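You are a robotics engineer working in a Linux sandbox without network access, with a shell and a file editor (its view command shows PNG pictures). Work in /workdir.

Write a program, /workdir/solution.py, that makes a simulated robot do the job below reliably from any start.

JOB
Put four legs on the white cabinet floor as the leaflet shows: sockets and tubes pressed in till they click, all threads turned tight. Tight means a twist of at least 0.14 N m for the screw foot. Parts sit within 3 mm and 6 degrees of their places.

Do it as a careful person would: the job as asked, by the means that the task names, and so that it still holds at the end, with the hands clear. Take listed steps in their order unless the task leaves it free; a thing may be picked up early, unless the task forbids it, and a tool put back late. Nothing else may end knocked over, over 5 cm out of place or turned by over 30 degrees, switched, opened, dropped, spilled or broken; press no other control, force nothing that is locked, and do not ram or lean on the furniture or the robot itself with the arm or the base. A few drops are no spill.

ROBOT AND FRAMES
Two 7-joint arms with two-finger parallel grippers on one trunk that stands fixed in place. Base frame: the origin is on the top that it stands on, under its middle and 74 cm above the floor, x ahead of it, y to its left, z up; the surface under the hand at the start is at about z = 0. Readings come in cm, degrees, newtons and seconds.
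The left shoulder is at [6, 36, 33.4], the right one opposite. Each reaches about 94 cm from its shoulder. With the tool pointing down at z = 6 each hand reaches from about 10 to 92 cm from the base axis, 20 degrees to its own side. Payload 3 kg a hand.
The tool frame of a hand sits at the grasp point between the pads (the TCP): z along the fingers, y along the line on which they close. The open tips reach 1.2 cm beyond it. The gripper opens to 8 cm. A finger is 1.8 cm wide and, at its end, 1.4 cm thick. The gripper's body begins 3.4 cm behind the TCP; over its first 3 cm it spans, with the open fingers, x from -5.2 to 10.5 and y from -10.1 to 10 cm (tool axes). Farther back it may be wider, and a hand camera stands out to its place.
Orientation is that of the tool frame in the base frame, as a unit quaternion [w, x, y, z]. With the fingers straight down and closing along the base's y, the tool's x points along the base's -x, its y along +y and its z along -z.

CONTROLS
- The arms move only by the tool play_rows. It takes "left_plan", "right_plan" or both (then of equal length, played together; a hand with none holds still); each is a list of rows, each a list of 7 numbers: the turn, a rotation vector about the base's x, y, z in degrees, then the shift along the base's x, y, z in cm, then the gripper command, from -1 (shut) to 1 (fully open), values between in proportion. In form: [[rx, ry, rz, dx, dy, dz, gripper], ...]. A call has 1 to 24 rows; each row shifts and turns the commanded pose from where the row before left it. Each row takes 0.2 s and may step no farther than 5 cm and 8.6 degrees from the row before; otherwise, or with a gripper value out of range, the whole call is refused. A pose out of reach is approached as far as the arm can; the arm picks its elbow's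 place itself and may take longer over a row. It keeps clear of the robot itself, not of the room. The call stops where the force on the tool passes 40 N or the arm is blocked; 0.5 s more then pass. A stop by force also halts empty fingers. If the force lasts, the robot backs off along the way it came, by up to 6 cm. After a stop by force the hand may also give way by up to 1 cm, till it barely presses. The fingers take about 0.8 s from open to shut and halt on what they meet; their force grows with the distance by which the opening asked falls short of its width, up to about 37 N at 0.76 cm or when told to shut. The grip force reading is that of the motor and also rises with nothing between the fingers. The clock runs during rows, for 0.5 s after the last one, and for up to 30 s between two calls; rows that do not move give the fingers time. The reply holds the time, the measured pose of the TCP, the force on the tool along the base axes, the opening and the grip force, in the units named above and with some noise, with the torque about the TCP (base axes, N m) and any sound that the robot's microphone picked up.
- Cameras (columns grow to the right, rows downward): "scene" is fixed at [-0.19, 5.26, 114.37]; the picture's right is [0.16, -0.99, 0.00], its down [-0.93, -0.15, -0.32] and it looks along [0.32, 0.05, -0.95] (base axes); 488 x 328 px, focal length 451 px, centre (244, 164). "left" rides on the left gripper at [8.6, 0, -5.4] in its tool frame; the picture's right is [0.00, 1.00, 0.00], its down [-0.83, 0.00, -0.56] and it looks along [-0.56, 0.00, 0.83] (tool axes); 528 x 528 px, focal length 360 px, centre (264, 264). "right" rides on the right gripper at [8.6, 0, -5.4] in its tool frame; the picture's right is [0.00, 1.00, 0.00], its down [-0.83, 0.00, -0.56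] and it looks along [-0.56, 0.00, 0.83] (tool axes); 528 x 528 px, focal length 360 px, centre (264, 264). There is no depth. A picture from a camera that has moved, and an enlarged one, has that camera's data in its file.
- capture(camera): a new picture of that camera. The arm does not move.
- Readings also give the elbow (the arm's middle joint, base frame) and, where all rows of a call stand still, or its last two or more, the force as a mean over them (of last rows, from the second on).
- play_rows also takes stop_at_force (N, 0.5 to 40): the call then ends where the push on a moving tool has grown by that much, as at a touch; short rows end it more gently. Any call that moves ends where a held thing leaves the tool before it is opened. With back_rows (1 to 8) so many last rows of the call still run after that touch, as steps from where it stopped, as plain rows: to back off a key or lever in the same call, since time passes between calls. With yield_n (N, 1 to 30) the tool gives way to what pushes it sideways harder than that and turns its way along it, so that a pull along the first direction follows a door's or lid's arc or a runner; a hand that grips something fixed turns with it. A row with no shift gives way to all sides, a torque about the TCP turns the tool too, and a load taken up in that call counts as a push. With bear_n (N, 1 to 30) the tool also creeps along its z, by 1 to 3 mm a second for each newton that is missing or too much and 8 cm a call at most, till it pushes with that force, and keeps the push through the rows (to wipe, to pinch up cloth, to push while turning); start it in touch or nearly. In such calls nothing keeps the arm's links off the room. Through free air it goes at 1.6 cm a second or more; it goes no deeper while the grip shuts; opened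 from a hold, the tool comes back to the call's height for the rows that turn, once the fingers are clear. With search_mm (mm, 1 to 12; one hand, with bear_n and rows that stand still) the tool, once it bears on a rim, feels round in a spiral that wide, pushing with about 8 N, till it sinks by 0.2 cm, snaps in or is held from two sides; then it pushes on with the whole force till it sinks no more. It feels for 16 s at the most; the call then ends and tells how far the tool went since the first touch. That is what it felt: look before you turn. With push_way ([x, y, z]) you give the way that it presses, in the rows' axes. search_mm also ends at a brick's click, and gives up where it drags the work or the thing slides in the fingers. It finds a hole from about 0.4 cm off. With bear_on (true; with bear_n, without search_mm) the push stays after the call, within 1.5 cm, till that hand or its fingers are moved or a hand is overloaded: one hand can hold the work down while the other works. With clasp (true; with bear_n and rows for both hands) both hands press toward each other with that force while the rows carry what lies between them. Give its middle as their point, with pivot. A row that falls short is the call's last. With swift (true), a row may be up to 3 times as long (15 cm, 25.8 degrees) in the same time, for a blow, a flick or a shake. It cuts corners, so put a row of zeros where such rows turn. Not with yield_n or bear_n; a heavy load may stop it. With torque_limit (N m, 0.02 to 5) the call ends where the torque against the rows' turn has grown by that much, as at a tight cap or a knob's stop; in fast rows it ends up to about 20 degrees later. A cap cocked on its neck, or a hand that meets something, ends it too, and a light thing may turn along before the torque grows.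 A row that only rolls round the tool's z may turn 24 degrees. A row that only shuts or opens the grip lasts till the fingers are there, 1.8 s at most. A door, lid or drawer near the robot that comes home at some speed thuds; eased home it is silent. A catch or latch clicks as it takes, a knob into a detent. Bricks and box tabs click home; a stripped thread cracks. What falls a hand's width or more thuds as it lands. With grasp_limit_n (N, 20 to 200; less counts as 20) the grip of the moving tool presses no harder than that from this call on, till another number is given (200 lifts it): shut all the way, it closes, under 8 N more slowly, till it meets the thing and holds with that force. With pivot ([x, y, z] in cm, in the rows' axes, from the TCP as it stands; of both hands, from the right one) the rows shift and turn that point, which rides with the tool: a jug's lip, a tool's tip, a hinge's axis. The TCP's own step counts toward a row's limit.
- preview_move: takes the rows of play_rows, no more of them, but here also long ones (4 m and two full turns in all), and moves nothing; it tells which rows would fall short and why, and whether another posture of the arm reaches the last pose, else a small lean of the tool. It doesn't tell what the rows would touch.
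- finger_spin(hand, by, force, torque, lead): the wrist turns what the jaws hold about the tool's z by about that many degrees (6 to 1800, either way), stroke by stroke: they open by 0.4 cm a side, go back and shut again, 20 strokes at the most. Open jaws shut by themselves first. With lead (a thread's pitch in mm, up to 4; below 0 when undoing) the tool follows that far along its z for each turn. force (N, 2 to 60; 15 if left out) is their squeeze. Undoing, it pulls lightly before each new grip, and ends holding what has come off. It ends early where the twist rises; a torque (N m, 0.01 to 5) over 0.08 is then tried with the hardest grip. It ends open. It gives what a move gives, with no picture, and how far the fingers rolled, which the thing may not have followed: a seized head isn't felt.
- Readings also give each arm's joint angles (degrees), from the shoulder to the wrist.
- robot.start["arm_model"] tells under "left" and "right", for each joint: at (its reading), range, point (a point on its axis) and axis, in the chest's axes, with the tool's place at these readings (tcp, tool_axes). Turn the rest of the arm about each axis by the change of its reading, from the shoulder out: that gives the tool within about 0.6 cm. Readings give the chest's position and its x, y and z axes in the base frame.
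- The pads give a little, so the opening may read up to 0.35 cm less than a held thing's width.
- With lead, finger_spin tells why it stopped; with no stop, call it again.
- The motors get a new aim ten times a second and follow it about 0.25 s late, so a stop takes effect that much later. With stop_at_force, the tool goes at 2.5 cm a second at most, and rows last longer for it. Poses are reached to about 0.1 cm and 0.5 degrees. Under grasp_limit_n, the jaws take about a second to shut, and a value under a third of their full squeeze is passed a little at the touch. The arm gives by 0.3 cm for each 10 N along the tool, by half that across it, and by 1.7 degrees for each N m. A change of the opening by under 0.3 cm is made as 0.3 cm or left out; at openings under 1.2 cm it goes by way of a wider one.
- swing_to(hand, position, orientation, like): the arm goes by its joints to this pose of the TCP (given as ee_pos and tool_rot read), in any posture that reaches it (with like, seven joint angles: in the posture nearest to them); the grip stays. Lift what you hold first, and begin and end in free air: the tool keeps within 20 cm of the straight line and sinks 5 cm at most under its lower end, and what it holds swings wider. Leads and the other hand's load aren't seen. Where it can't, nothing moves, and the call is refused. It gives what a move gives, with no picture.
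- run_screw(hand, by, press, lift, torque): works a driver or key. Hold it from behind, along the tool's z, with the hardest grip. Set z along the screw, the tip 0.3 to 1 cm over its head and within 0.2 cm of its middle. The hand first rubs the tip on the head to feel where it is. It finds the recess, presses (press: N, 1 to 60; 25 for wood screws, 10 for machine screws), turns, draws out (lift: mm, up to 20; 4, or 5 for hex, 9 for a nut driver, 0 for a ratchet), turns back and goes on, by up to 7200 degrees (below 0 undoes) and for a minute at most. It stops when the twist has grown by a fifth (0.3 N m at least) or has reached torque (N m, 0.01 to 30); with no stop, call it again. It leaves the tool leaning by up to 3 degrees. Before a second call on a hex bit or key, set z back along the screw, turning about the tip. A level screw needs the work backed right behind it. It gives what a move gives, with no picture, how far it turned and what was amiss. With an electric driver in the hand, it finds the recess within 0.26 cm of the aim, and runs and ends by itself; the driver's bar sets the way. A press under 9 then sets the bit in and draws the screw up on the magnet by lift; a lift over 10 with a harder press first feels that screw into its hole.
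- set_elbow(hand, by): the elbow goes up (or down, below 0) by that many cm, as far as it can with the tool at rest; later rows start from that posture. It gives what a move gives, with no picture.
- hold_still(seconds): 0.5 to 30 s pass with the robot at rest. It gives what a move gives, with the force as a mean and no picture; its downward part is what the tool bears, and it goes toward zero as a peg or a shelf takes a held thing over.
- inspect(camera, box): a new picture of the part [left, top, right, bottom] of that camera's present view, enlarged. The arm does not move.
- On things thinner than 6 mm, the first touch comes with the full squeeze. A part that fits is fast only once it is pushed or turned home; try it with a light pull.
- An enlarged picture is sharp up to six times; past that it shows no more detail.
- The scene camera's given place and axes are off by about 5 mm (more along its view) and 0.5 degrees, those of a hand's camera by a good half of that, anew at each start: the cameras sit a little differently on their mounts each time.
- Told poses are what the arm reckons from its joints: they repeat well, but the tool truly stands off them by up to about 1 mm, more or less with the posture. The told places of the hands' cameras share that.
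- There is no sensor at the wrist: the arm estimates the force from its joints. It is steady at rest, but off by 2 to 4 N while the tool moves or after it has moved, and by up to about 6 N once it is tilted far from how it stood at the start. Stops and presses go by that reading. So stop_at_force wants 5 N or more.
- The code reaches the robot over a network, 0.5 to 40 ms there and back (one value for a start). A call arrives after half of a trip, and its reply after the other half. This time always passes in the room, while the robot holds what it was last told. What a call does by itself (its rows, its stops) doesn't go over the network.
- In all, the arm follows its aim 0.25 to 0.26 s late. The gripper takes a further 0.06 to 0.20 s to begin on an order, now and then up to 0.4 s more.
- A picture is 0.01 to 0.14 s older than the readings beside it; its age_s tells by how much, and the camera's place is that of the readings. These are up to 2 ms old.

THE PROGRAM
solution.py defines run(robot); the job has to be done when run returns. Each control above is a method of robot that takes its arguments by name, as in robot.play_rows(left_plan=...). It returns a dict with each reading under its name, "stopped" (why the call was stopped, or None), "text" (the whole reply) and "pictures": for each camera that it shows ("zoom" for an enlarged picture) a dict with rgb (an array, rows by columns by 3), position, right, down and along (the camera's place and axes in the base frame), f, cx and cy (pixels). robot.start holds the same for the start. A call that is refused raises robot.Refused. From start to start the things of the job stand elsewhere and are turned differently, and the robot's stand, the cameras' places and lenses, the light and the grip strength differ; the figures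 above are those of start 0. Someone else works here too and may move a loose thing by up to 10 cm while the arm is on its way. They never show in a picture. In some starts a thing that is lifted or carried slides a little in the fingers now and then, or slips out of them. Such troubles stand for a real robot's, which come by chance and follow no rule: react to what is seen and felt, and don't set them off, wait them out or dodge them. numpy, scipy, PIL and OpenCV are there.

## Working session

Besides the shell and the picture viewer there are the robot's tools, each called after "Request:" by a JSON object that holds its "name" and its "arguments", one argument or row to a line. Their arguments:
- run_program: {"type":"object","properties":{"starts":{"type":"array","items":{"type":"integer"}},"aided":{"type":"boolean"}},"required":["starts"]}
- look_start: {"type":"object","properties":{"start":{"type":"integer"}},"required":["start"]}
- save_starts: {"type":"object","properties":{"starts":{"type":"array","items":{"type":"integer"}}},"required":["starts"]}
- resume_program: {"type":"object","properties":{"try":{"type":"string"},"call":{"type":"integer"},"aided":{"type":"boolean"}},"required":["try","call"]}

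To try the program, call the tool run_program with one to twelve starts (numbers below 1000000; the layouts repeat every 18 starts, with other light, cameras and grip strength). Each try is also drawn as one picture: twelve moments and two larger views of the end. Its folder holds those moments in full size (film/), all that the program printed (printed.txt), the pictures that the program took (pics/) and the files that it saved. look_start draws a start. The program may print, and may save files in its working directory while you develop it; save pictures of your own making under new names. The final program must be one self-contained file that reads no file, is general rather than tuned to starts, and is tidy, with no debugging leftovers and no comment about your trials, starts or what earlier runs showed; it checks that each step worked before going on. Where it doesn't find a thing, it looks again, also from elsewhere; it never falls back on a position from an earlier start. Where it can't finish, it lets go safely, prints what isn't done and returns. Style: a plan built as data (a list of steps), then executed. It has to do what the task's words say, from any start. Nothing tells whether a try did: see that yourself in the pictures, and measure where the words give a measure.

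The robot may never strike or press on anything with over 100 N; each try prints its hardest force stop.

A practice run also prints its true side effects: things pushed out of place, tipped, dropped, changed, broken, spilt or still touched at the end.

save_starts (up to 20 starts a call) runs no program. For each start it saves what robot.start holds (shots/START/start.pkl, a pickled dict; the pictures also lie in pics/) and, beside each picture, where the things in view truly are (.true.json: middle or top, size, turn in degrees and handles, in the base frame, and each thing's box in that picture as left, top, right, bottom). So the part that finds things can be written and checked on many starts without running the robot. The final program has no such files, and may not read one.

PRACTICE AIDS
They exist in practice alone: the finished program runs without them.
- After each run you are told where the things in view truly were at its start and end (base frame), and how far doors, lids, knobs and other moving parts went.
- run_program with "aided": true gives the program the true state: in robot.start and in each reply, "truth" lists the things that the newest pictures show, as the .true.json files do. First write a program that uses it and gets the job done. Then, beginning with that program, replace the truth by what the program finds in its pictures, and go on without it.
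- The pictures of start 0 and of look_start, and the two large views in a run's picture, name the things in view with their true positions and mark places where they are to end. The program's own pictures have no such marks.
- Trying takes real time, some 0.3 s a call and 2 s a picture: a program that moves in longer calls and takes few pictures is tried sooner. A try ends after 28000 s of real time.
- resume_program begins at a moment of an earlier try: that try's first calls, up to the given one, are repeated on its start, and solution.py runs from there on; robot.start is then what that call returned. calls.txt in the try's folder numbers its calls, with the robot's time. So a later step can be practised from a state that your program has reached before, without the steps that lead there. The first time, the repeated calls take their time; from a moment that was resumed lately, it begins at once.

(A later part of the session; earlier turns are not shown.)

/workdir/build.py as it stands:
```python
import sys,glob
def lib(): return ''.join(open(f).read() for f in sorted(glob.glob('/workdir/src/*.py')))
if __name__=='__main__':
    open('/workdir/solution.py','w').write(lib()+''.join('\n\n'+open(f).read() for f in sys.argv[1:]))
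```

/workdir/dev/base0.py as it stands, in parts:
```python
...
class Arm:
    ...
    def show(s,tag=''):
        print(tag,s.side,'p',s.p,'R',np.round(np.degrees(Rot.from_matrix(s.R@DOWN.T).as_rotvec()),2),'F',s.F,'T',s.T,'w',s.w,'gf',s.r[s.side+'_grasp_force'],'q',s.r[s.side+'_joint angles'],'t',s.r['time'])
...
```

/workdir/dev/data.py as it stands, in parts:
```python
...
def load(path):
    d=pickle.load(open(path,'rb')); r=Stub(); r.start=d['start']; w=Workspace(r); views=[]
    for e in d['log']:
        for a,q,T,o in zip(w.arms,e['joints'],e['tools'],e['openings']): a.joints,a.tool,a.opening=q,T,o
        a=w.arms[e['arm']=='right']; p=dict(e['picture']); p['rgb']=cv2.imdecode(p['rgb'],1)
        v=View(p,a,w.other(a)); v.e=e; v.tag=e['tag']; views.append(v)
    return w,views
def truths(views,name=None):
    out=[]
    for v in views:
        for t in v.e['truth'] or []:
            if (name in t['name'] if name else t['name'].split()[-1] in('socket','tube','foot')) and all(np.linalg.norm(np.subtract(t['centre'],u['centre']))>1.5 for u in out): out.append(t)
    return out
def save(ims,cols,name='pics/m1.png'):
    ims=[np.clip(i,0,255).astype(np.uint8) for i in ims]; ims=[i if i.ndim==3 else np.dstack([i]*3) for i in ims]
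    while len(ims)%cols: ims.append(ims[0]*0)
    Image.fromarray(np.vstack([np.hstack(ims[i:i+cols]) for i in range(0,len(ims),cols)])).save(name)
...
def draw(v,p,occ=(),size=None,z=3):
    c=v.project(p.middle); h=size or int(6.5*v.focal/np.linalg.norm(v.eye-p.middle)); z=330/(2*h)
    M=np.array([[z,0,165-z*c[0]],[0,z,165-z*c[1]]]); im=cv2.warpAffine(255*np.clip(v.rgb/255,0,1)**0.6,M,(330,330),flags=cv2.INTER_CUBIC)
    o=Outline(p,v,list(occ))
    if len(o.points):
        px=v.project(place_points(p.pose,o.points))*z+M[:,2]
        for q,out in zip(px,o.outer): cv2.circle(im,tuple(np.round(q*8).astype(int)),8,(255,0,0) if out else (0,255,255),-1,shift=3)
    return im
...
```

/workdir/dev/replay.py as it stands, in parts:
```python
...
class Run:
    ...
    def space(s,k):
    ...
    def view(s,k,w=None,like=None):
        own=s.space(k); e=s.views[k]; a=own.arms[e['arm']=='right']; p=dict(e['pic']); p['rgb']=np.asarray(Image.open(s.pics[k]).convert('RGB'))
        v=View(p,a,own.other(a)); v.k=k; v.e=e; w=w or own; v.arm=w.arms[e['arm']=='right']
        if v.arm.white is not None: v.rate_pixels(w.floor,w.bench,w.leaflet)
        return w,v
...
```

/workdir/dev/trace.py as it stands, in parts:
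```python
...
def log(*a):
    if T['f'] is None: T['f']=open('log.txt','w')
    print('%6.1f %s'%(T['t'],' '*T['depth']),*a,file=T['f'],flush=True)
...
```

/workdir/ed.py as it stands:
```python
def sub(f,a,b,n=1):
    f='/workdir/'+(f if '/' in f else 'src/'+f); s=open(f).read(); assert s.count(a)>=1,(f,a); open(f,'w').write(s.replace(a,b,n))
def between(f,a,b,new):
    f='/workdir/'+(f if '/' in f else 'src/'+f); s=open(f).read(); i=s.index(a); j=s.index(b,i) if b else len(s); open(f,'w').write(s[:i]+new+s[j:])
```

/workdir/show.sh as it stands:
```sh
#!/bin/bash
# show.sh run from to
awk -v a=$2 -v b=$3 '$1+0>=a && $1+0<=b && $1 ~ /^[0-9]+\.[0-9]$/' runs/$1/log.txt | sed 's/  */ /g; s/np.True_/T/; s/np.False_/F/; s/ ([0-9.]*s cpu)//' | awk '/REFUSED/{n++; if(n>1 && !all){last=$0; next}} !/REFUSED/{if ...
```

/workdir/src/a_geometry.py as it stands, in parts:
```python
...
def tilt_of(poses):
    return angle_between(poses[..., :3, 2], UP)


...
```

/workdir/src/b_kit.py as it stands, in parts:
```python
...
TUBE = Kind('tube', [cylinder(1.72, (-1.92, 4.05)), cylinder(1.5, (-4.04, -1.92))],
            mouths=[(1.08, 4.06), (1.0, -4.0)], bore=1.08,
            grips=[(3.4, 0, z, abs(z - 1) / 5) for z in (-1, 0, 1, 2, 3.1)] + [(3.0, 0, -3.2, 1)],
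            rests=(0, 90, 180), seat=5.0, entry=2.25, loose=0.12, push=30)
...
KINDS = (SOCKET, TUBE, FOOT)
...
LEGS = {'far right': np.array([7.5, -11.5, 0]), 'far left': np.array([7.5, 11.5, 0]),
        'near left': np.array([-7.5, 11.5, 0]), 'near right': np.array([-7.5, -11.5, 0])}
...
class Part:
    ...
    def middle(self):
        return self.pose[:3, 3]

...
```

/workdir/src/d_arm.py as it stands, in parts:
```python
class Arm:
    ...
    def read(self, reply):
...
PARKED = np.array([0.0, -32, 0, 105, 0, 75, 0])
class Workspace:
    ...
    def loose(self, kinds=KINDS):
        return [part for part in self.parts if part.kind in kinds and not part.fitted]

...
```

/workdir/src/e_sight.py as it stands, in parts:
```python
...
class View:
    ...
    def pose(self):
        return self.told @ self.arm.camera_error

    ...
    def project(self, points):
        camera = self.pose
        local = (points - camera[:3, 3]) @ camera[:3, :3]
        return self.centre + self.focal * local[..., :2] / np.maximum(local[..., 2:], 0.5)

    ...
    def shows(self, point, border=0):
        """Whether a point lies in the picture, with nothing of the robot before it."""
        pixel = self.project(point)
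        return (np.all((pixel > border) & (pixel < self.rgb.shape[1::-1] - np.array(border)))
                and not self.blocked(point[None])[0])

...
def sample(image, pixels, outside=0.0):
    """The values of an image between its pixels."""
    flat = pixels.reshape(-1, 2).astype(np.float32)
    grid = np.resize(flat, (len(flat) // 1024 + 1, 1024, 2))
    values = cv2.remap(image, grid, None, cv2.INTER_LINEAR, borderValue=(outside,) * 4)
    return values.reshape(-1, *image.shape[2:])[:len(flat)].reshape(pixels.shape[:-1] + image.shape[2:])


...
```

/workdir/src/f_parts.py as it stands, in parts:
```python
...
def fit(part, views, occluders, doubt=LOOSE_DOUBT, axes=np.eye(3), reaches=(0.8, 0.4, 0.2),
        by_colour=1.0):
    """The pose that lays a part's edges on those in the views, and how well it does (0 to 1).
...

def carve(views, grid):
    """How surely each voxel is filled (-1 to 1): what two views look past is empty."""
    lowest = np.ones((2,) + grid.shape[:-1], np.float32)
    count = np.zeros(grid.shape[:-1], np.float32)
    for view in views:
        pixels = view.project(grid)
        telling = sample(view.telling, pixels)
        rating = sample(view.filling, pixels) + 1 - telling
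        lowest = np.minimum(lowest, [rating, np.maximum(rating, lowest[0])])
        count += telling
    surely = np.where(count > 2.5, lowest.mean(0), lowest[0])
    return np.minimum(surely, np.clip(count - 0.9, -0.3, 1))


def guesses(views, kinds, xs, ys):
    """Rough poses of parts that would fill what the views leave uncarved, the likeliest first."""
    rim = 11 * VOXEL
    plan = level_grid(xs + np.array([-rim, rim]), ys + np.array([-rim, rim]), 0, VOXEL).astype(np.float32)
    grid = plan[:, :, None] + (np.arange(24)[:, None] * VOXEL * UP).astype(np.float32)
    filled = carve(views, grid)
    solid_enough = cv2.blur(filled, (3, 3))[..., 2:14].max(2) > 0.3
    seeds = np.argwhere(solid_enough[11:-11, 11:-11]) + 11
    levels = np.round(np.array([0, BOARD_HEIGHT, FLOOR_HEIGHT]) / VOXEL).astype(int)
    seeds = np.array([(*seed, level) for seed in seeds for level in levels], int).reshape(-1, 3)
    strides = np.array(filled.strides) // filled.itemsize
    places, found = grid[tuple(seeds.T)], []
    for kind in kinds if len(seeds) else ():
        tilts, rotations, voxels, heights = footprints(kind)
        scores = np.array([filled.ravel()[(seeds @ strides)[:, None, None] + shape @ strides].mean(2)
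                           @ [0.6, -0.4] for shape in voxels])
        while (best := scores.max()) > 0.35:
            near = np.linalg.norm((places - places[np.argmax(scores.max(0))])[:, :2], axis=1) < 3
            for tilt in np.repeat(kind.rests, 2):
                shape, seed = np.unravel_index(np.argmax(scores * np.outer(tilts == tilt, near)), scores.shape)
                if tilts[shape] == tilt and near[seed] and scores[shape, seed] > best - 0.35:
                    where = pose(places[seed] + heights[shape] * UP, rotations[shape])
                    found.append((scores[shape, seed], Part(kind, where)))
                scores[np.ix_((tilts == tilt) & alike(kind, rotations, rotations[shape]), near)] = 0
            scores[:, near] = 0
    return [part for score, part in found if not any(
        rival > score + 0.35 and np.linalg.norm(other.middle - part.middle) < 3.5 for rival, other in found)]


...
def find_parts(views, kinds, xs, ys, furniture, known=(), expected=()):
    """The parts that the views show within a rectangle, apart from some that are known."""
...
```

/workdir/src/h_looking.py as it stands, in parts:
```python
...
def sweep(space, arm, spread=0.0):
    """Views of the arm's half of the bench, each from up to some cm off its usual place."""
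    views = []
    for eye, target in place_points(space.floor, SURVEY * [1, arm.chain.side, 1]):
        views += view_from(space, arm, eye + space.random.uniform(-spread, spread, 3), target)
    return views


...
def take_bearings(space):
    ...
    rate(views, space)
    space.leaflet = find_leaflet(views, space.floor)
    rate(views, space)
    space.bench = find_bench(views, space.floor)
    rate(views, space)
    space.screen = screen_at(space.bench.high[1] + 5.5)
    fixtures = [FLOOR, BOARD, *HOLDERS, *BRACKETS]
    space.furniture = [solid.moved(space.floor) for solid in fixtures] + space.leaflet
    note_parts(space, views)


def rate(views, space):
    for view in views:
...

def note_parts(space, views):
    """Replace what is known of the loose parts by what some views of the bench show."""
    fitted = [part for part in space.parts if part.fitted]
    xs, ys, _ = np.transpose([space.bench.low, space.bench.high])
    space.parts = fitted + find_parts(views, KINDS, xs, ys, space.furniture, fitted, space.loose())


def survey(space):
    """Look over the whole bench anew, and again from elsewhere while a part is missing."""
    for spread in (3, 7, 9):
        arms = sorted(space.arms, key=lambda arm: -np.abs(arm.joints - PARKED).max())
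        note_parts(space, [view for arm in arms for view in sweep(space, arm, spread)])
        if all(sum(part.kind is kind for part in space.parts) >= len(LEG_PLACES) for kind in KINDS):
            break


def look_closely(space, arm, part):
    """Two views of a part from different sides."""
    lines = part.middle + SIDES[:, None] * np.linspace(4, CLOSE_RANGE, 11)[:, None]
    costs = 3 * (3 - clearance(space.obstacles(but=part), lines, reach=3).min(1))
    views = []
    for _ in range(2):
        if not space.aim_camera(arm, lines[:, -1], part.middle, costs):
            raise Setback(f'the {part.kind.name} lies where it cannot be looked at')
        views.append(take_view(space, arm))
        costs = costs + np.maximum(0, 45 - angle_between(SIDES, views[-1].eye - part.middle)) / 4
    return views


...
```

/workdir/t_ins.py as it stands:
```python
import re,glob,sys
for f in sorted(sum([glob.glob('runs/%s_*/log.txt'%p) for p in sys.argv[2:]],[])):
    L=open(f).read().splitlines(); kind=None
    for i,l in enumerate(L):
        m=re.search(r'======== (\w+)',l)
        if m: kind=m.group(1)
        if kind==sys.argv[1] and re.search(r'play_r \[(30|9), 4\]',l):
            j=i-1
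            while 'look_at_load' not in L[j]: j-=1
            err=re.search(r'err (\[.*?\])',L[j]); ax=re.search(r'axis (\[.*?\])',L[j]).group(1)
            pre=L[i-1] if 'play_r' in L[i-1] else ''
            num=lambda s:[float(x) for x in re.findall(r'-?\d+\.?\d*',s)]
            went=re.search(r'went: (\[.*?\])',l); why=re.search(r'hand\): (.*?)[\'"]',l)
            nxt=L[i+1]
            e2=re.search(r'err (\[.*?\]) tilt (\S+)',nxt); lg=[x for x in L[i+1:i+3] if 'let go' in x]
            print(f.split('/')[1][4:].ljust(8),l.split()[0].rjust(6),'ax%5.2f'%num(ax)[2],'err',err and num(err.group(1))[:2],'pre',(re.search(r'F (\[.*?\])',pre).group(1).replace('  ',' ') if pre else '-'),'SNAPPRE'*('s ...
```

```bash
cd /workdir && head -24 runs/032_start130/log.txt | cut -c1-200; grep -n "tube" runs/032_start130/log.txt | sed -n 1,40p | cut -c1-200 | sed 's/  */ /g'; python - <<'E'
import pickle,numpy as np
d=pickle.load(open('runs/032_start130/trace.pkl','rb'))
last=None
for k,v in enumerate(d['views'][:70]):
    ts=[(np.round(t['centre'],1).tolist(),t['tilt']) for t in v['truth'] if t['name'].endswith('tube') and t['centre'][1]<-5]
    if ts and ts!=last: print(k,v['t'],v['by'],ts); last=ts
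E
```

```text
  72.0   calibrate -> (array([33.68, 12.12,  3.3 ]), 154, np.float64(0.81)) (0.3s cpu)
  72.0   note_parts -> views [1, 2, 3, 4, 5, 6, 7, 8, 9, 10, 11, 12, 13, 14, 15, 16, 17, 18]
            socket [29.45 56.07  2.79] t24 q1.05
            socket [ 23.66 -29.27   3.54] t26 q1.01
            socket [27.89 36.6   3.73] t2 q0.93
            tube [ 38.04 -22.9    5.55] t1 q0.88
            socket [ 17.61 -14.09   2.73] t27 q0.87
            tube [49.03 40.32  3.22] t89 q0.79
            tube [38.77 53.23  3.3 ] t92 q0.77
            foot [49.33 54.07  3.66] t10 q0.67
            foot [ 49.77 -20.67   3.57] t2 q0.61
            foot [46.   33.34  3.87] t0 q0.50
            foot [ 41.67 -16.23   3.86] t3 q0.42 (7.0s cpu)
  72.0  take_bearings -> (array([ -7.98, -47.49, -46.7 ]), array([77.84, 71.24,  0.  ])) (11.2s cpu)
  72.0  fit_part ======== socket [  7.5 -11.5   0. ] call 62
  72.0    next_grasp -> right socket [27.89 36.6   3.73] t2 q0.93 fit c2.0 w3.9 z1.4 s0.0 p15 slant14 o6.1 (4.1s cpu)
  92.8    recognise -> (np.True_, [19, 20], 'socket [28.   36.81  3.72] t0 q0.92', 'err [-0.    0.31 -0.08] tilt 0.3/0', 'last 0.89') (0.3s cpu)
  97.7    recognise -> (np.True_, [19, 20, 21], 'socket [28.   36.73  3.8 ] t1 q0.90', 'err [-0.    0.23  0.  ] tilt 0.5/0', 'last 1.07') (0.6s cpu)
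  97.7   pick_up right socket [28.   36.73  3.8 ] t1 q0.90 fit c2.0 w3.9 z1.4 s0.0 p15 slant15 o6.1
 104.8    shut o3.76
 108.1   pick_up -> o3.76 (0.0s cpu)
 111.7     look_at_load -> v22 moved 0.10 hold [-0.35 -0.    1.56] axis [ 0.26  0.   -0.97] q0.90 err [-0.02  0.06 -0.03] tilt 0.3/0 (0.1s cpu)
 114.5    look_at_load -> v23 moved 0.03 hold [-0.36 -0.    1.58] axis [ 0.26 -0.   -0.97] q0.98 err [-0.01  0.08 -0.04] tilt 0.2/0 (0.1s cpu)
 118.2    . play_r [6] [41.26  0.63  6.82] F [ 0.  -1.2  1.2] o3.76 ['stopped in row 5 (right hand): felt']
6: tube [ 38.04 -22.9 5.55] t1 q0.88
8: tube [49.03 40.32 3.22] t89 q0.79
9: tube [38.77 53.23 3.3 ] t92 q0.77
71: 286.1 fit_part ======== tube [ 7.5 -11.5 0. ] call 194
72: 286.1 next_grasp -> left tube [ 37.91 -22.92 5.46] t1 q0.58 fit c1.0 w3.4 z2.0 s0.0 p0 slant1 o5.6 (1.9s cpu)
73: 295.5 recognise -> (np.True_, [39, 40], 'tube [ 37.88 -23. 5.49] t0 q0.83', 'err [-0.12 -0. -0.11] tilt 0.2/0', 'last 0.71') (0.4s cpu)
74: 300.5 recognise -> (np.True_, [39, 40, 41], 'tube [ 37.89 -23.02 5.49] t1 q0.78', 'err [-0.11 -0.02 -0.11] tilt 0.5/0', 'last 0.65') (0.5s cpu)
75: 300.5 pick_up left tube [ 37.89 -23.02 5.49] t1 q0.78 fit c0.9 w3.4 z2.0 s0.0 p0 slant1 o5.6
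82: 325.2 let go tube [41.17 0.5 8.28] t0 q0.78 tool [41.16 0.52 10.5 ]
83: 329.4 put_in -> (True, 'tube [41.21 0.64 8.3 ] t0 q0.78') (0.8s cpu)
84: 329.4 fit_part ======== tube [ 7.5 11.5 0. ] call 223
85: 329.4 next_grasp -> left tube [38.89 53.12 3.22] t91 q0.82 fit c7.4 w3.4 z1.0 s0.5 p75 slant22 o4.4 (0.5s cpu)
86: 338.3 recognise -> (np.True_, [44, 45], 'tube [38.88 53.12 3.17] t90 q0.77', 'err [-0.02 0.02 -0.03] tilt 89.8/90', 'last 0.72') (0.4s cpu)
87: 347.4 recognise -> (np.True_, [44, 45, 46], 'tube [38.86 53.11 3.18] t90 q0.75', 'err [-0.04 0.01 -0.02] tilt 89.6/90', 'last 0.75') (0.6s cpu)
88: 347.4 pick_up left tube [38.86 53.11 3.18] t90 q0.75 fit c7.3 w3.4 z1.0 s0.5 p75 slant21 o4.4
98: 396.3 let go tube [41.2 23.41 7.68] t1 q0.75 tool [40.65 22.86 8.81]
100: 401.3 put_in -> (True, 'tube [41.15 23.64 8.3 ] t0 q0.75') (0.8s cpu)
101: 401.3 fit_part ======== tube [-7.5 11.5 0. ] call 258
102: 401.3 next_grasp -> left tube [49.08 40.2 3.18] t89 q0.82 ASIDE c7.1 w3.0 z-3.2 s0.0 p90 slant15 o4.0 (0.9s cpu)
103: 409.5 recognise -> (np.True_, [49, 50], 'tube [49.06 40.28 3.19] t89 q0.82', 'err [-0.04 0.08 -0.01] tilt 89.1/90', 'last 0.88') (0.3s cpu)
104: 414.6 recognise -> (np.True_, [49, 50, 51], 'tube [49.05 40.29 3.18] t89 q0.83', 'err [-0.05 0.09 -0.02] tilt 89.4/90', 'last 0.84') (0.6s cpu)
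105: 414.6 pick_up left tube [49.05 40.29 3.18] t89 q0.83 ASIDE c7.0 w3.0 z-3.2 s0.0 p90 slant1 o4.0
111: 433.4 let go tube [60. 44.04 1.68] t90 q0.83 tool [59.98 40.86 1.98]
113: 437.6 next_grasp -> left tube [60.02 44.04 1.66] t90 q0.83 fit c3.3 w3.4 z1.0 s0.0 p75 slant15 o5.6 (0.4s cpu)
114: 443.4 recognise -> (np.True_, [53, 54], 'tube [59.96 44.02 1.67] t90 q0.91', 'err [-0.04 0.02 -0.03] tilt 89.7/90', 'last 0.88') (0.2s cpu)
115: 447.8 recognise -> (np.True_, [53, 54, 55], 'tube [59.96 44.02 1.68] t89 q0.95', 'err [-0.04 0.02 -0.02] tilt 89.3/90', 'last 0.99') (0.2s cpu)
116: 447.8 pick_up left tube [59.96 44.02 1.68] t89 q0.95 fit c3.5 w3.4 z1.0 s0.0 p75 slant14 o5.6
124: 484.0 let go tube [26.16 23.48 8.37] t0 q0.95 tool [26.24 23.19 9.48]
125: 488.2 put_in -> (True, 'tube [26.15 23.6 8.3 ] t0 q0.95') (0.7s cpu)
126: 488.2 fit_part ======== tube [ -7.5 -11.5 0. ] call 313
127: 488.2 SETBACK in next_grasp : no tube was found view 57 call 313
132: tube [ 34.07 -15.91 3.28] t91 q0.60
135: 524.3 fit_part ======== tube [ -7.5 -11.5 0. ] call 350
136: 524.3 next_grasp -> left tube [ 34.07 -15.91 3.28] t91 q0.60 fit c4.6 w3.4 z3.1 s0.0 p-60 slant31 o5.6 (0.7s cpu)
137: 540.6 recognise -> (np.True_, [70, 71], 'tube [ 33.97 -15.99 3.3 ] t92 q0.73', 'err [-0.03 0.01 0.1 ] tilt 92.0/90', 'last 0.74') (0.4s cpu)
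138: 547.3 recognise -> (np.True_, [70, 71, 72], 'tube [ 33.97 -16. 3.28] t92 q0.75', 'err [-0.03 -0. 0.08] tilt 91.7/90', 'last 0.74') (0.5s cpu)
139: 547.3 pick_up left tube [ 33.97 -16. 3.28] t92 q0.75 fit c5.0 w3.4 z3.1 s0.0 p-60 slant32 o5.6
146: 577.8 let go tube [26.12 0.52 8.32] t0 q0.75 tool [26.32 0.62 11.55]
147: 582.4 put_in -> (True, 'tube [26.21 0.6 8.3 ] t0 q0.75') (0.5s cpu)
0 11.8 view_from [([33.9, -10.2, 5.6], 0), ([38.0, -23.0, 5.6], 0)]
34 242.1 look_closely [([34.0, -16.0, 3.2], 90), ([38.0, -23.0, 5.6], 0)]
42 313.2 look_at_load [([34.0, -16.0, 3.2], 90)]
```

```bash
cd /workdir && export OMP_NUM_THREADS=1 && cat > t.py <<'E'
exec(open('dev/replay.py').read())
r=Run('032_start130'); w=r.space(19); vs=[r.view(k,w)[1] for k in range(1,19)]
P=Part(TUBE,pose((33.9,-10.2,5.55)))
sh=[v for v in vs if v.shows(P.middle)]
print([v.k for v in sh])
g=guesses(vs,KINDS,np.array([30,38.]),np.array([-14,-6.]))
for p in g: print(p.kind.name,p.middle,round(tilt_of(p.pose)))
sh.sort(key=lambda v:np.linalg.norm(v.eye-P.middle))
for v in sh: print(v.k,round(np.linalg.norm(v.eye-P.middle)),fit(P,[v],w.furniture,reaches=(0.5,0.25))[1].round(2))
print(fit(P,sh[:4],w.furniture,reaches=(0.5,0.25)))
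ims=[]
for v in sh[:8]:
    ims.append(draw(v,P))
for v in sh[:8]:
    keep=v.rgb; v.rgb=np.dstack([(v.filling+1)*127]*3); ims.append(draw(v,P)); v.rgb=keep
save(ims,4)
E
python t.py; ./show.sh 032_start130 200 250 200
```

```text
[9, 10, 11, 12, 13, 14, 15]
9 40 0.59
13 40 0.65
14 46 0.63
15 48 0.82
11 48 0.59
10 50 0.66
12 52 0.35
(array([[  1.  ,   0.  ,  -0.01,  33.96],
       [  0.  ,   1.  ,   0.01, -10.14],
       [  0.01,  -0.01,   1.  ,   5.64],
       [  0.  ,   0.  ,   0.  ,   1.  ]]), np.float64(0.7088112658921197))
 204.6 recognise -> (T, [29, 30, 31], 'socket [ 17.57 -13.98 2.81] t25 q0.82', 'err [-0.03 0.02 0.01] tilt 24.8/24', 'last 0.83')
 204.6 pick_up left socket [ 17.57 -13.98 2.81] t25 q0.82 fit c4.0 w3.9 z1.4 s0.0 p-30 slant13 o6.1
 211.2 shut o3.83
 214.4 pick_up -> o3.83
 220.1 look_at_load -> v32 moved 0.10 hold [0.62 0. 1.5 ] axis [-0.5 0. -0.87] q0.96 err [-0.05 -0.04 0.1 ] tilt 0.3/0
 222.9 look_at_load -> v33 moved 0.06 hold [0.67 0. 1.49] axis [-0.5 0. -0.87] q0.92 err [ 0.02 -0.03 0.11] tilt 0.4/0
 226.3 . play_r [6] [26.33 23.54 7.03] F [ 2.1 1. -0.6] o3.83 ['stopped in row 4 (left hand): felt']
 230.1 . play_r [10, 4] [26.38 23.42 6.03] F [ 0.1 -0.2 -0.6] o3.83 ['the left went: [0.03, -0.06, -0.97]', 'heard: snap', 'stopped in row 3 (left hand): it sank and bears again, or is held from']
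 233.1 . play_r [30] [26.42 23.41 6.02] F [ 1.3 -2.3 -0.4] o3.83 ['stopped in row 9 (left hand): felt']
 233.1 let go socket [26.26 23.49 4.4 ] t0 q0.82 tool [26.42 23.41 6.02]
 237.4 put_in -> (True, 'socket [26.15 23.6 4.37] t0 q0.82')
 237.4 fit_part ======== socket [ -7.5 -11.5 0. ] call 162
 237.4 next_grasp -> left socket [ 23.65 -29.11 3.61] t25 q0.66 fit c3.8 w3.9 z1.4 s-0.0 p-15 slant22 o6.1
 248.0 recognise -> (T, [34, 35], 'socket [ 23.47 -29.22 3.64] t26 q0.84', 'err [-0.13 -0.02 0.14] tilt 25.6/25', 'last 0.92')
```

View /workdir/pics/m1.png

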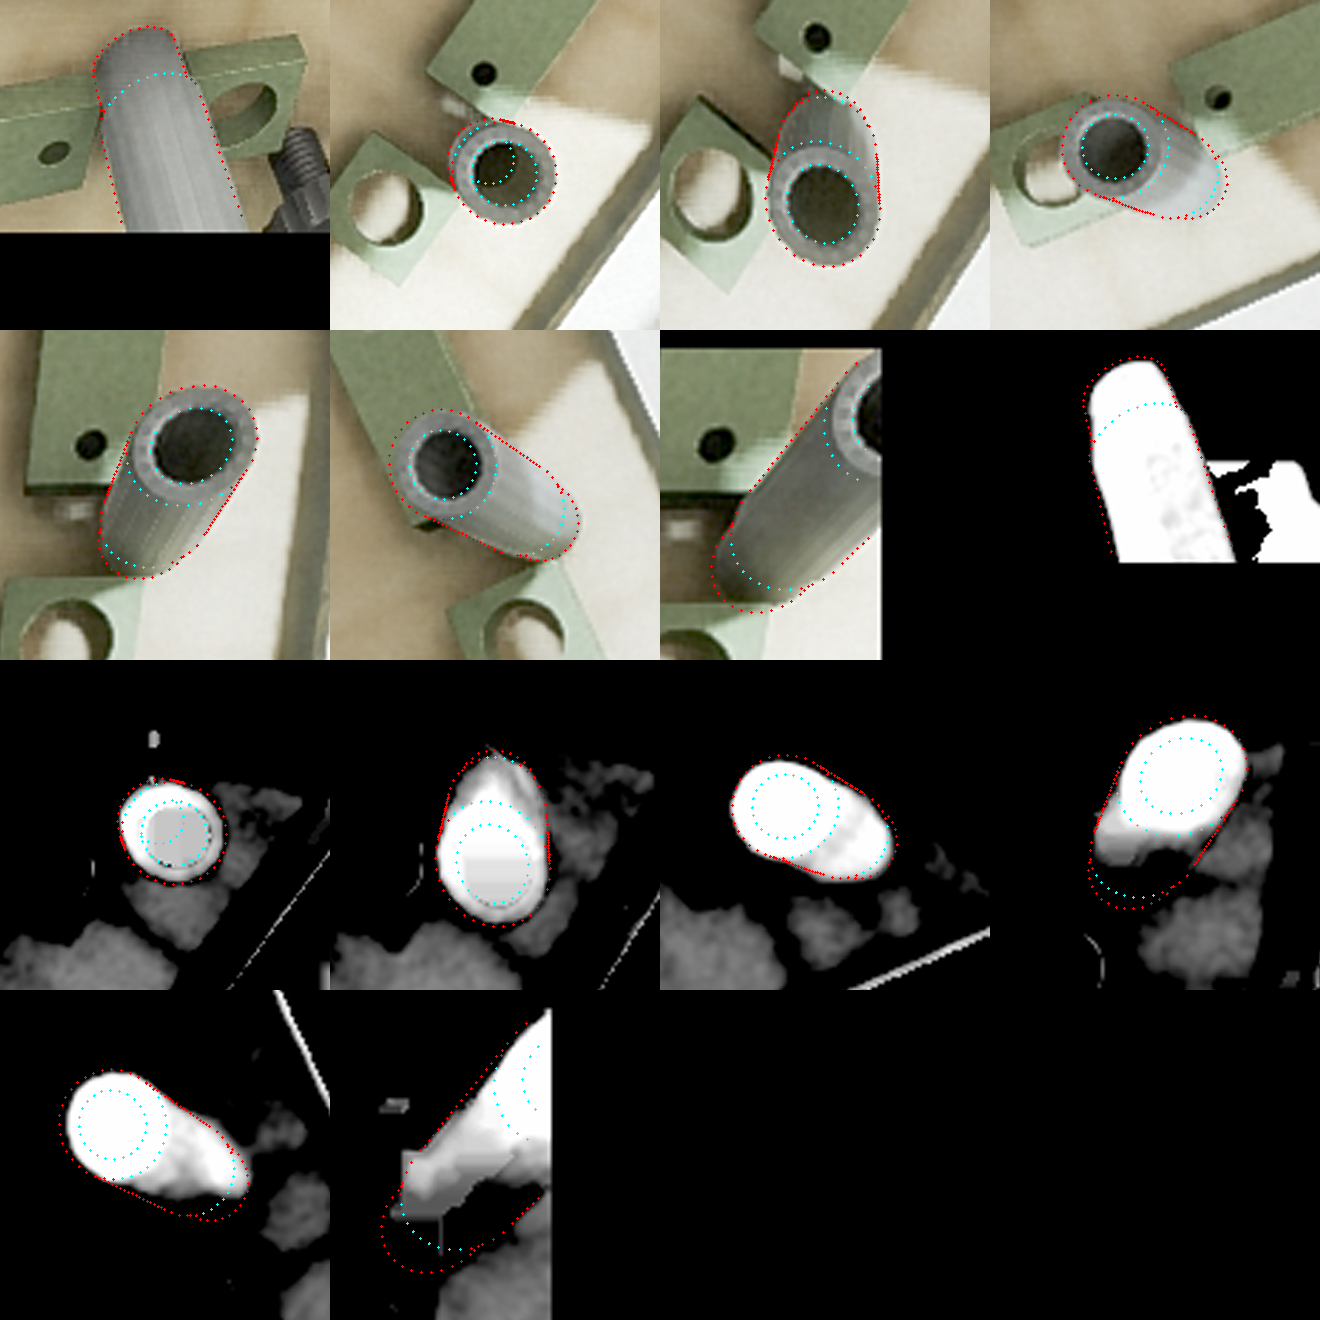

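```bash
cd /workdir && cat t_surv.py; ls runs | tr '\n' ' '; for f in runs/0{24,27,31,32}*/log.txt; do awk -v f=$f '/note_parts/{if(n)printf "%d ",n; n=0; on=1; next} on&&/^            /{n++; next} {on=0} END{print n, f}' $f; done
```

```text
import build,sys; exec(build.lib()); exec(open('dev/data.py').read())
ims=[]
for path in [DATA[int(i)] for i in sys.argv[1:]]:
    w,views=prep(path,False); ts=truths(views); sv=[v for v in views if v.tag!='close']
    t2=time.time()
    ps=find_parts(sv,KINDS,np.array([w.bench.low[0],w.bench.high[0]]),np.array([w.bench.low[1],w.bench.high[1]]),w.furniture)
    print(path[-18:],len(ps),len(find_parts.rated),time.time()-t2,np.array([p.quality for p in ps]))
    for p in ps:
        t,d,a=terr(p,ts); 
        riv=max([q for q,o in find_parts.rated if np.linalg.norm(o.middle-p.middle)<3 and (o.kind is not p.kind or not alike(p.kind,o.pose[:3,:3],p.pose[:3,:3]))]+[0])
        if p.kind.name not in t['name'] or np.abs(d).max()>0.6 or abs(a)>10 or p.quality<0.4:
            print('  ',p.kind.name,t['name'],p.middle,d,round(a,1),t['tilt'],'q %.2f riv %.2f'%(p.quality,riv))
            v=min([v for v in sv if v.shows(p.middle)],key=lambda v:np.linalg.norm(v.eye-p.middle)); ims.append(draw(v,p,w.furniture))
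if ims: save(ims[:24],6,'pics/m%d.png'%(1+int(sys.argv[1])//4))
002_start1 003_start0 004_start0 006_start2 007_start0 008_start0 009_start0 010_start0 011_start6 012_start6 013_start6 014_start6 015_start6 016_start6 017_start6 018_start12 018_start2 018_start7 019_start15 020_start12 020_start13 020_start14 020_start15 020_start17 020_start2 020_start7 020_start9 021_start0 021_start3 021_start4 022_start0 023_start0 024_start0 024_start1 024_start2 024_start3 024_start5 024_start6 024_start7 024_start9 025_start9 026_start2 027_start10 027_start11 027_start12 027_start13 027_start14 027_start15 027_start16 027_start17 027_start2 027_start4 027_start8 028_start2 029_start13 030_start11 031_start109 031_start110 031_start114 031_start115 031_start117 031_start119 031_start120 031_start121 031_start122 031_start123 031_start125 032_start126 032_start128 032_start129 032_start130 032_start131 032_start134 032_start135 032_start136 032_start137 032_start138 032_start142 12 3 2 runs/024_start0/log.txt
12 11 9 4 3 2 1 1 runs/024_start1/log.txt
12 6 6 runs/024_start2/log.txt
12 4 3 2 runs/024_start3/log.txt
12 9 9 6 6 3 2 runs/024_start5/log.txt
12 6 3 2 runs/024_start6/log.txt
12 10 9 3 2 runs/024_start7/log.txt
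12 9 2 runs/024_start9/log.txt
12 9 runs/027_start10/log.txt
12 9 5 5 6 5 5 5 runs/027_start11/log.txt
12 7 runs/027_start12/log.txt
12 9 9 9 9 9 9 runs/027_start13/log.txt
12 5 2 runs/027_start14/log.txt
12 runs/027_start15/log.txt
12 10 5 5 5 runs/027_start16/log.txt
12 7 runs/027_start17/log.txt
12 6 6 6 6 6 6 runs/027_start2/log.txt
12 2 1 runs/027_start4/log.txt
12 runs/027_start8/log.txt
12 4 1 runs/031_start109/log.txt
12 11 6 6 6 6 6 6 runs/031_start110/log.txt
12 9 6 runs/031_start114/log.txt
12 9 7 6 2 runs/031_start115/log.txt
11 runs/031_start117/log.txt
12 9 9 5 5 5 5 5 5 5 runs/031_start119/log.txt
12 5 5 2 2 2 2 2 2 runs/031_start120/log.txt
12 12 3 runs/031_start121/log.txt
10 7 7 7 4 5 4 3 runs/031_start122/log.txt
12 runs/031_start123/log.txt
12 runs/031_start125/log.txt
12 runs/032_start126/log.txt
12 5 runs/032_start128/log.txt
12 runs/032_start129/log.txt
11 5 runs/032_start130/log.txt
12 runs/032_start131/log.txt
12 2 runs/032_start134/log.txt
12 runs/032_start135/log.txt
12 9 7 5 5 runs/032_start136/log.txt
12 9 7 8 5 5 runs/032_start137/log.txt
12 runs/032_start138/log.txt
12 runs/032_start142/log.txt
```

```bash
cd /workdir && export OMP_NUM_THREADS=1 && cat > t_surv2.py <<'E'
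"""t_surv2.py half variants.. : first surveys of recorded runs, against the truth"""
exec(open('dev/replay.py').read())
def carve3(views, grid):
    lowest = np.ones((3,) + grid.shape[:-1], np.float32)
    count = np.zeros(grid.shape[:-1], np.float32)
    for view in views:
        pixels = view.project(grid)
        telling = sample(view.telling, pixels)
        rating = sample(view.filling, pixels) + 1 - telling
        lowest = np.minimum(lowest, [rating, np.maximum(rating, lowest[0]), np.maximum(rating, lowest[1])])
        count += telling
    surely = np.where(count > 4.5, MANY(lowest), np.where(count > 2.5, lowest[:2].mean(0), lowest[0]))
    return np.minimum(surely, np.clip(count - 0.9, -0.3, 1))
V={'old':lambda l:l[:2].mean(0),'m3':lambda l:l.mean(0),'m23':lambda l:l[1:].mean(0)}
runs=[p.split('/')[-1] for p in sorted(glob.glob('/workdir/runs/0[23][1247]_*')) if p.split('/')[-1][:3] in('027','031','032')]
if sys.argv[1] in '01': runs=runs[int(sys.argv[1])::2]
else: runs=sys.argv[1].split(',')
own=carve
for name in runs:
    r=Run(name); n=next(k for k,v in enumerate(r.views) if v['state']['parts']); w=r.space(n); vs=[r.view(k,w)[1] for k in range(1,n)]
    ts=truths(vs); out=name
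    for var in sys.argv[2:]:
        if var=='own': carve=own
        else: carve=carve3; MANY=V[var]
        t0=time.time(); xs,ys,_=np.transpose([w.bench.low,w.bench.high]); ps=find_parts(vs,KINDS,xs,ys,w.furniture)
        ok=lambda p,t:p.kind.name in t['name'] and np.linalg.norm(p.middle-t['centre'])<1.2 and abs(tilt_of(p.pose)-t['tilt'])<20
        miss=[(t['name'][-4:],t['centre'],t['tilt']) for t in ts if not any(ok(p,t) for p in ps)]
        false=[(p.kind.name,p.middle.round(1).tolist(),round(tilt_of(p.pose)),round(float(p.quality),2)) for p in ps if not any(ok(p,t) for t in ts)]
        out+=' | %s %d %.0fs %s %s'%(var,len(ps),time.time()-t0,miss or '',false or '')
    print(out,flush=True)
E
(python t_surv2.py 0 old m3 m23 > a.txt 2>&1 &) ; timeout 570 python t_surv2.py 1 old m3 m23 > b.txt 2>&1; cat a.txt b.txt
```

```text
027_start10 | old 12 9s   | m3 12 8s   | m23 12 8s  
027_start12 | old 12 7s   | m3 12 6s   | m23 12 8s  
027_start14 | old 12 7s [('tube', [38.0, 36.5, 5.6], 0), ('tube', [27.9, 68.6, 1.7], 90), ('foot', [46.7, 36.5, 3.8], 0)] [('tube', [38.1, 36.5, 6.2], 178, 0.57), ('socket', [28.2, 68.5, 2.7], 26, 0.46), ('foot', [46.5, 36.3, 6.4], 170, 0.43)] | m3 12 7s [('tube', [27.9, 68.6, 1.7], 90)] [('socket', [28.2, 68.5, 2.7], 26, 0.46)] | m23 12 7s [('tube', [27.9, 68.6, 1.7], 90)] [('socket', [28.2, 68.5, 2.7], 26, 0.46)]
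027_start16 | old 12 7s   | m3 12 7s   | m23 12 8s  
027_start2 | old 12 9s   | m3 12 10s   | m23 12 9s  
027_start8 | old 12 8s   | m3 12 8s   | m23 12 7s  
031_start110 | old 12 8s   | m3 12 8s   | m23 12 7s  
031_start115 | old 12 7s [('tube', [38.0, 27.0, 5.6], 0)] [('tube', [38.1, 27.0, 6.1], 179, 0.58)] | m3 12 7s [('tube', [38.0, 27.0, 5.6], 0)] [('tube', [38.1, 27.0, 6.1], 179, 0.58)] | m23 12 8s [('tube', [38.0, 27.0, 5.6], 0)] [('tube', [38.1, 27.0, 6.1], 179, 0.58)]
031_start119 | old 12 8s   | m3 12 8s   | m23 12 9s  
031_start121 | old 12 8s   | m3 12 8s   | m23 12 8s  
031_start123 | old 12 9s   | m3 12 9s   | m23 12 9s  
032_start126 | old 12 10s   | m3 12 9s   | m23 12 9s  
032_start129 | old 12 7s   | m3 12 7s   | m23 12 7s  
032_start131 | old 12 7s   | m3 12 8s [('foot', [44.5, 42.9, 3.8], 0)] [('foot', [44.9, 43.9, 4.0], 33, 0.75)] | m23 12 9s [('foot', [44.5, 42.9, 3.8], 0)] [('foot', [44.9, 43.9, 4.0], 33, 0.75)]
032_start135 | old 12 9s   | m3 12 10s   | m23 12 9s  
027_start11 | old 12 9s   | m3 12 8s   | m23 12 8s  
027_start13 | old 12 7s   | m3 12 6s   | m23 12 8s  
027_start15 | old 12 9s [('foot', [46.7, 36.5, 3.8], 0)] [('foot', [47.3, 37.2, 4.4], 38, 0.44)] | m3 12 9s [('foot', [46.7, 36.5, 3.8], 0)] [('foot', [47.3, 37.2, 4.4], 38, 0.44)] | m23 12 9s  
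027_start17 | old 12 7s [('foot', [46.7, 36.5, 3.8], 0), ('foot', [45.7, -19.5, 3.8], 0)] [('foot', [46.5, 36.3, 6.6], 172, 0.53), ('foot', [46.2, -20.5, 3.7], 37, 0.42)] | m3 12 8s [('foot', [46.7, 36.5, 3.8], 0), ('foot', [45.7, -19.5, 3.8], 0)] [('foot', [46.5, 36.3, 6.6], 172, 0.53), ('foot', [46.2, -20.5, 3.7], 37, 0.42)] | m23 12 8s [('foot', [45.7, -19.5, 3.8], 0)] [('foot', [45.9, -20.6, 3.7], 37, 0.43)]
027_start4 | old 12 8s   | m3 12 8s   | m23 12 8s  
031_start109 | old 12 7s   | m3 12 6s   | m23 12 7s  
031_start114 | old 12 6s   | m3 12 7s   | m23 12 6s  
031_start117 | old 11 7s [('foot', [46.7, 26.5, 3.8], 0), ('foot', [54.0, -52.6, 2.3], 180)] [('foot', [47.2, 27.1, 3.9], 37, 0.54)] | m3 11 8s [('foot', [54.0, -52.6, 2.3], 180)]  | m23 11 8s [('foot', [54.0, -52.6, 2.3], 180)] 
031_start120 | old 12 8s   | m3 12 8s   | m23 12 8s  
031_start122 | old 10 8s [('tube', [38.0, 36.5, 5.6], 0), ('tube', [38.0, -12.5, 5.6], 0), ('foot', [46.7, 36.5, 3.8], 0), ('foot', [47.6, -15.7, 3.8], 0)] [('tube', [38.0, 36.4, 6.2], 179, 0.59), ('foot', [46.6, 36.2, 6.2], 168, 0.33)] | m3 11 8s [('tube', [38.0, 36.5, 5.6], 0), ('tube', [38.0, -12.5, 5.6], 0), ('foot', [46.7, 36.5, 3.8], 0)] [('tube', [38.0, 36.4, 6.2], 179, 0.59), ('foot', [46.6, 36.2, 6.2], 168, 0.33)] | m23 12 7s [('tube', [38.0, -12.5, 5.6], 0)] [('tube', [38.1, -12.6, 6.1], 177, 0.52)]
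031_start125 | old 12 7s   | m3 12 8s   | m23 12 8s  
032_start128 | old 12 8s   | m3 12 8s   | m23 12 9s  
032_start130 | old 11 7s [('tube', [33.9, -10.2, 5.6], 0)]  | m3 11 6s [('tube', [33.9, -10.2, 5.6], 0)]  | m23 12 7s  
032_start134 | old 12 8s   | m3 12 7s   | m23 12 8s  
032_start136 | old 12 9s   | m3 12 9s   | m23 12 9s  
032_start138 | old 12 8s   | m3 12 8s   | m23 12 9s  
```

```bash
cd /workdir && cp -r src src_bak032 && python - <<'E'
from ed import *
between('e_sight.py' if 0 else 'f_parts.py','def carve(views, grid):','def guesses(','''def carve(views, grid):
    """How surely each voxel is filled (-1 to 1): what two views look past is empty.

    Where many views tell, the most doubtful one is left out, for glare may mislead it.
    """
    lowest = np.ones((3,) + grid.shape[:-1], np.float32)
    count = np.zeros(grid.shape[:-1], np.float32)
    for view in views:
        pixels = view.project(grid)
        telling = sample(view.telling, pixels)
        rating = sample(view.filling, pixels) + 1 - telling
        lowest = np.minimum(lowest, [rating, *np.maximum(rating, lowest[:2])])
        count += telling
    surely = np.select([count > 4.5, count > 2.5], [lowest[1:].mean(0), lowest[:2].mean(0)], lowest[0])
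    return np.minimum(surely, np.clip(count - 0.9, -0.3, 1))


''')
sub('h_looking.py',"""    note_parts(space, views)


def rate(""","""    if not note_parts(space, views):
        survey(space)


def rate(""")
between('h_looking.py','def note_parts(','def look_closely(','''def note_parts(space, views):
    """Replace what is known of the loose parts by what some views of the bench show.

    The answer tells whether the whole kit is accounted for.
    """
    fitted = [part for part in space.parts if part.fitted]
    xs, ys, _ = np.transpose([space.bench.low, space.bench.high])
    space.parts = fitted + find_parts(views, KINDS, xs, ys, space.furniture, fitted, space.loose())
    return all(sum(part.kind is kind for part in space.parts) >= len(LEGS) for kind in KINDS)


def survey(space):
    """Look over the whole bench anew, and again from elsewhere while a part is missing."""
    for spread in (3, 7, 9):
        arms = sorted(space.arms, key=lambda arm: -np.abs(arm.joints - PARKED).max())
        if note_parts(space, [view for arm in arms for view in sweep(space, arm, spread)]):
            break


''')
E
grep -oh "heard: [a-z ,]*" runs/03[12]*/log.txt | sort | uniq -c; grep -h "heard" runs/032*/log.txt | grep -v snap | cut -c1-200 | head -20; grep -h "final" runs/032*/log.txt | awk '{print}' | sed 's/.*\] \[//' | sort -k1,1nr | head -5; sed -i 's/\\\[(30|9), 4\\\]/\\[10, 4\\]/' t_ins.py; for k in socket tube foot; do echo $k; python - <<E
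import re,glob
n=srch=press=again=0
for f in sorted(glob.glob('runs/032*/log.txt')):
    for s in open(f).read().split('======== ')[1:]:
        if s.startswith('$k') and 'put_in' in s:
            n+=1; srch+='[10, 4]' in s; press+='press_home' in s; again+=s.count('play_r [6]')>1 and 'press_home' not in s
print(n,'search',srch,'press_home',press,'again',again)
E
done
```

```text
      1 heard: pop
    172 heard: snap
      1 heard: snap, snap
 475.1    . play_r [30] [26.27 13.45  9.69] F [-0.8 -1.7  3.1] o3.26 ['heard: pop', 'stopped in row 10 (right hand): felt']
0.14 0.16 0.32] q0.82
 0.13 -0.    1.24] q0.94
 0.13 -0.08  0.98] q0.82
0.13 0.11 1.34] q0.66
 0.12 -0.    1.37] q0.79
socket
44 search 30 press_home 1 again 0
tube
44 search 23 press_home 5 again 1
foot
44 search 22 press_home 0 again 0
```

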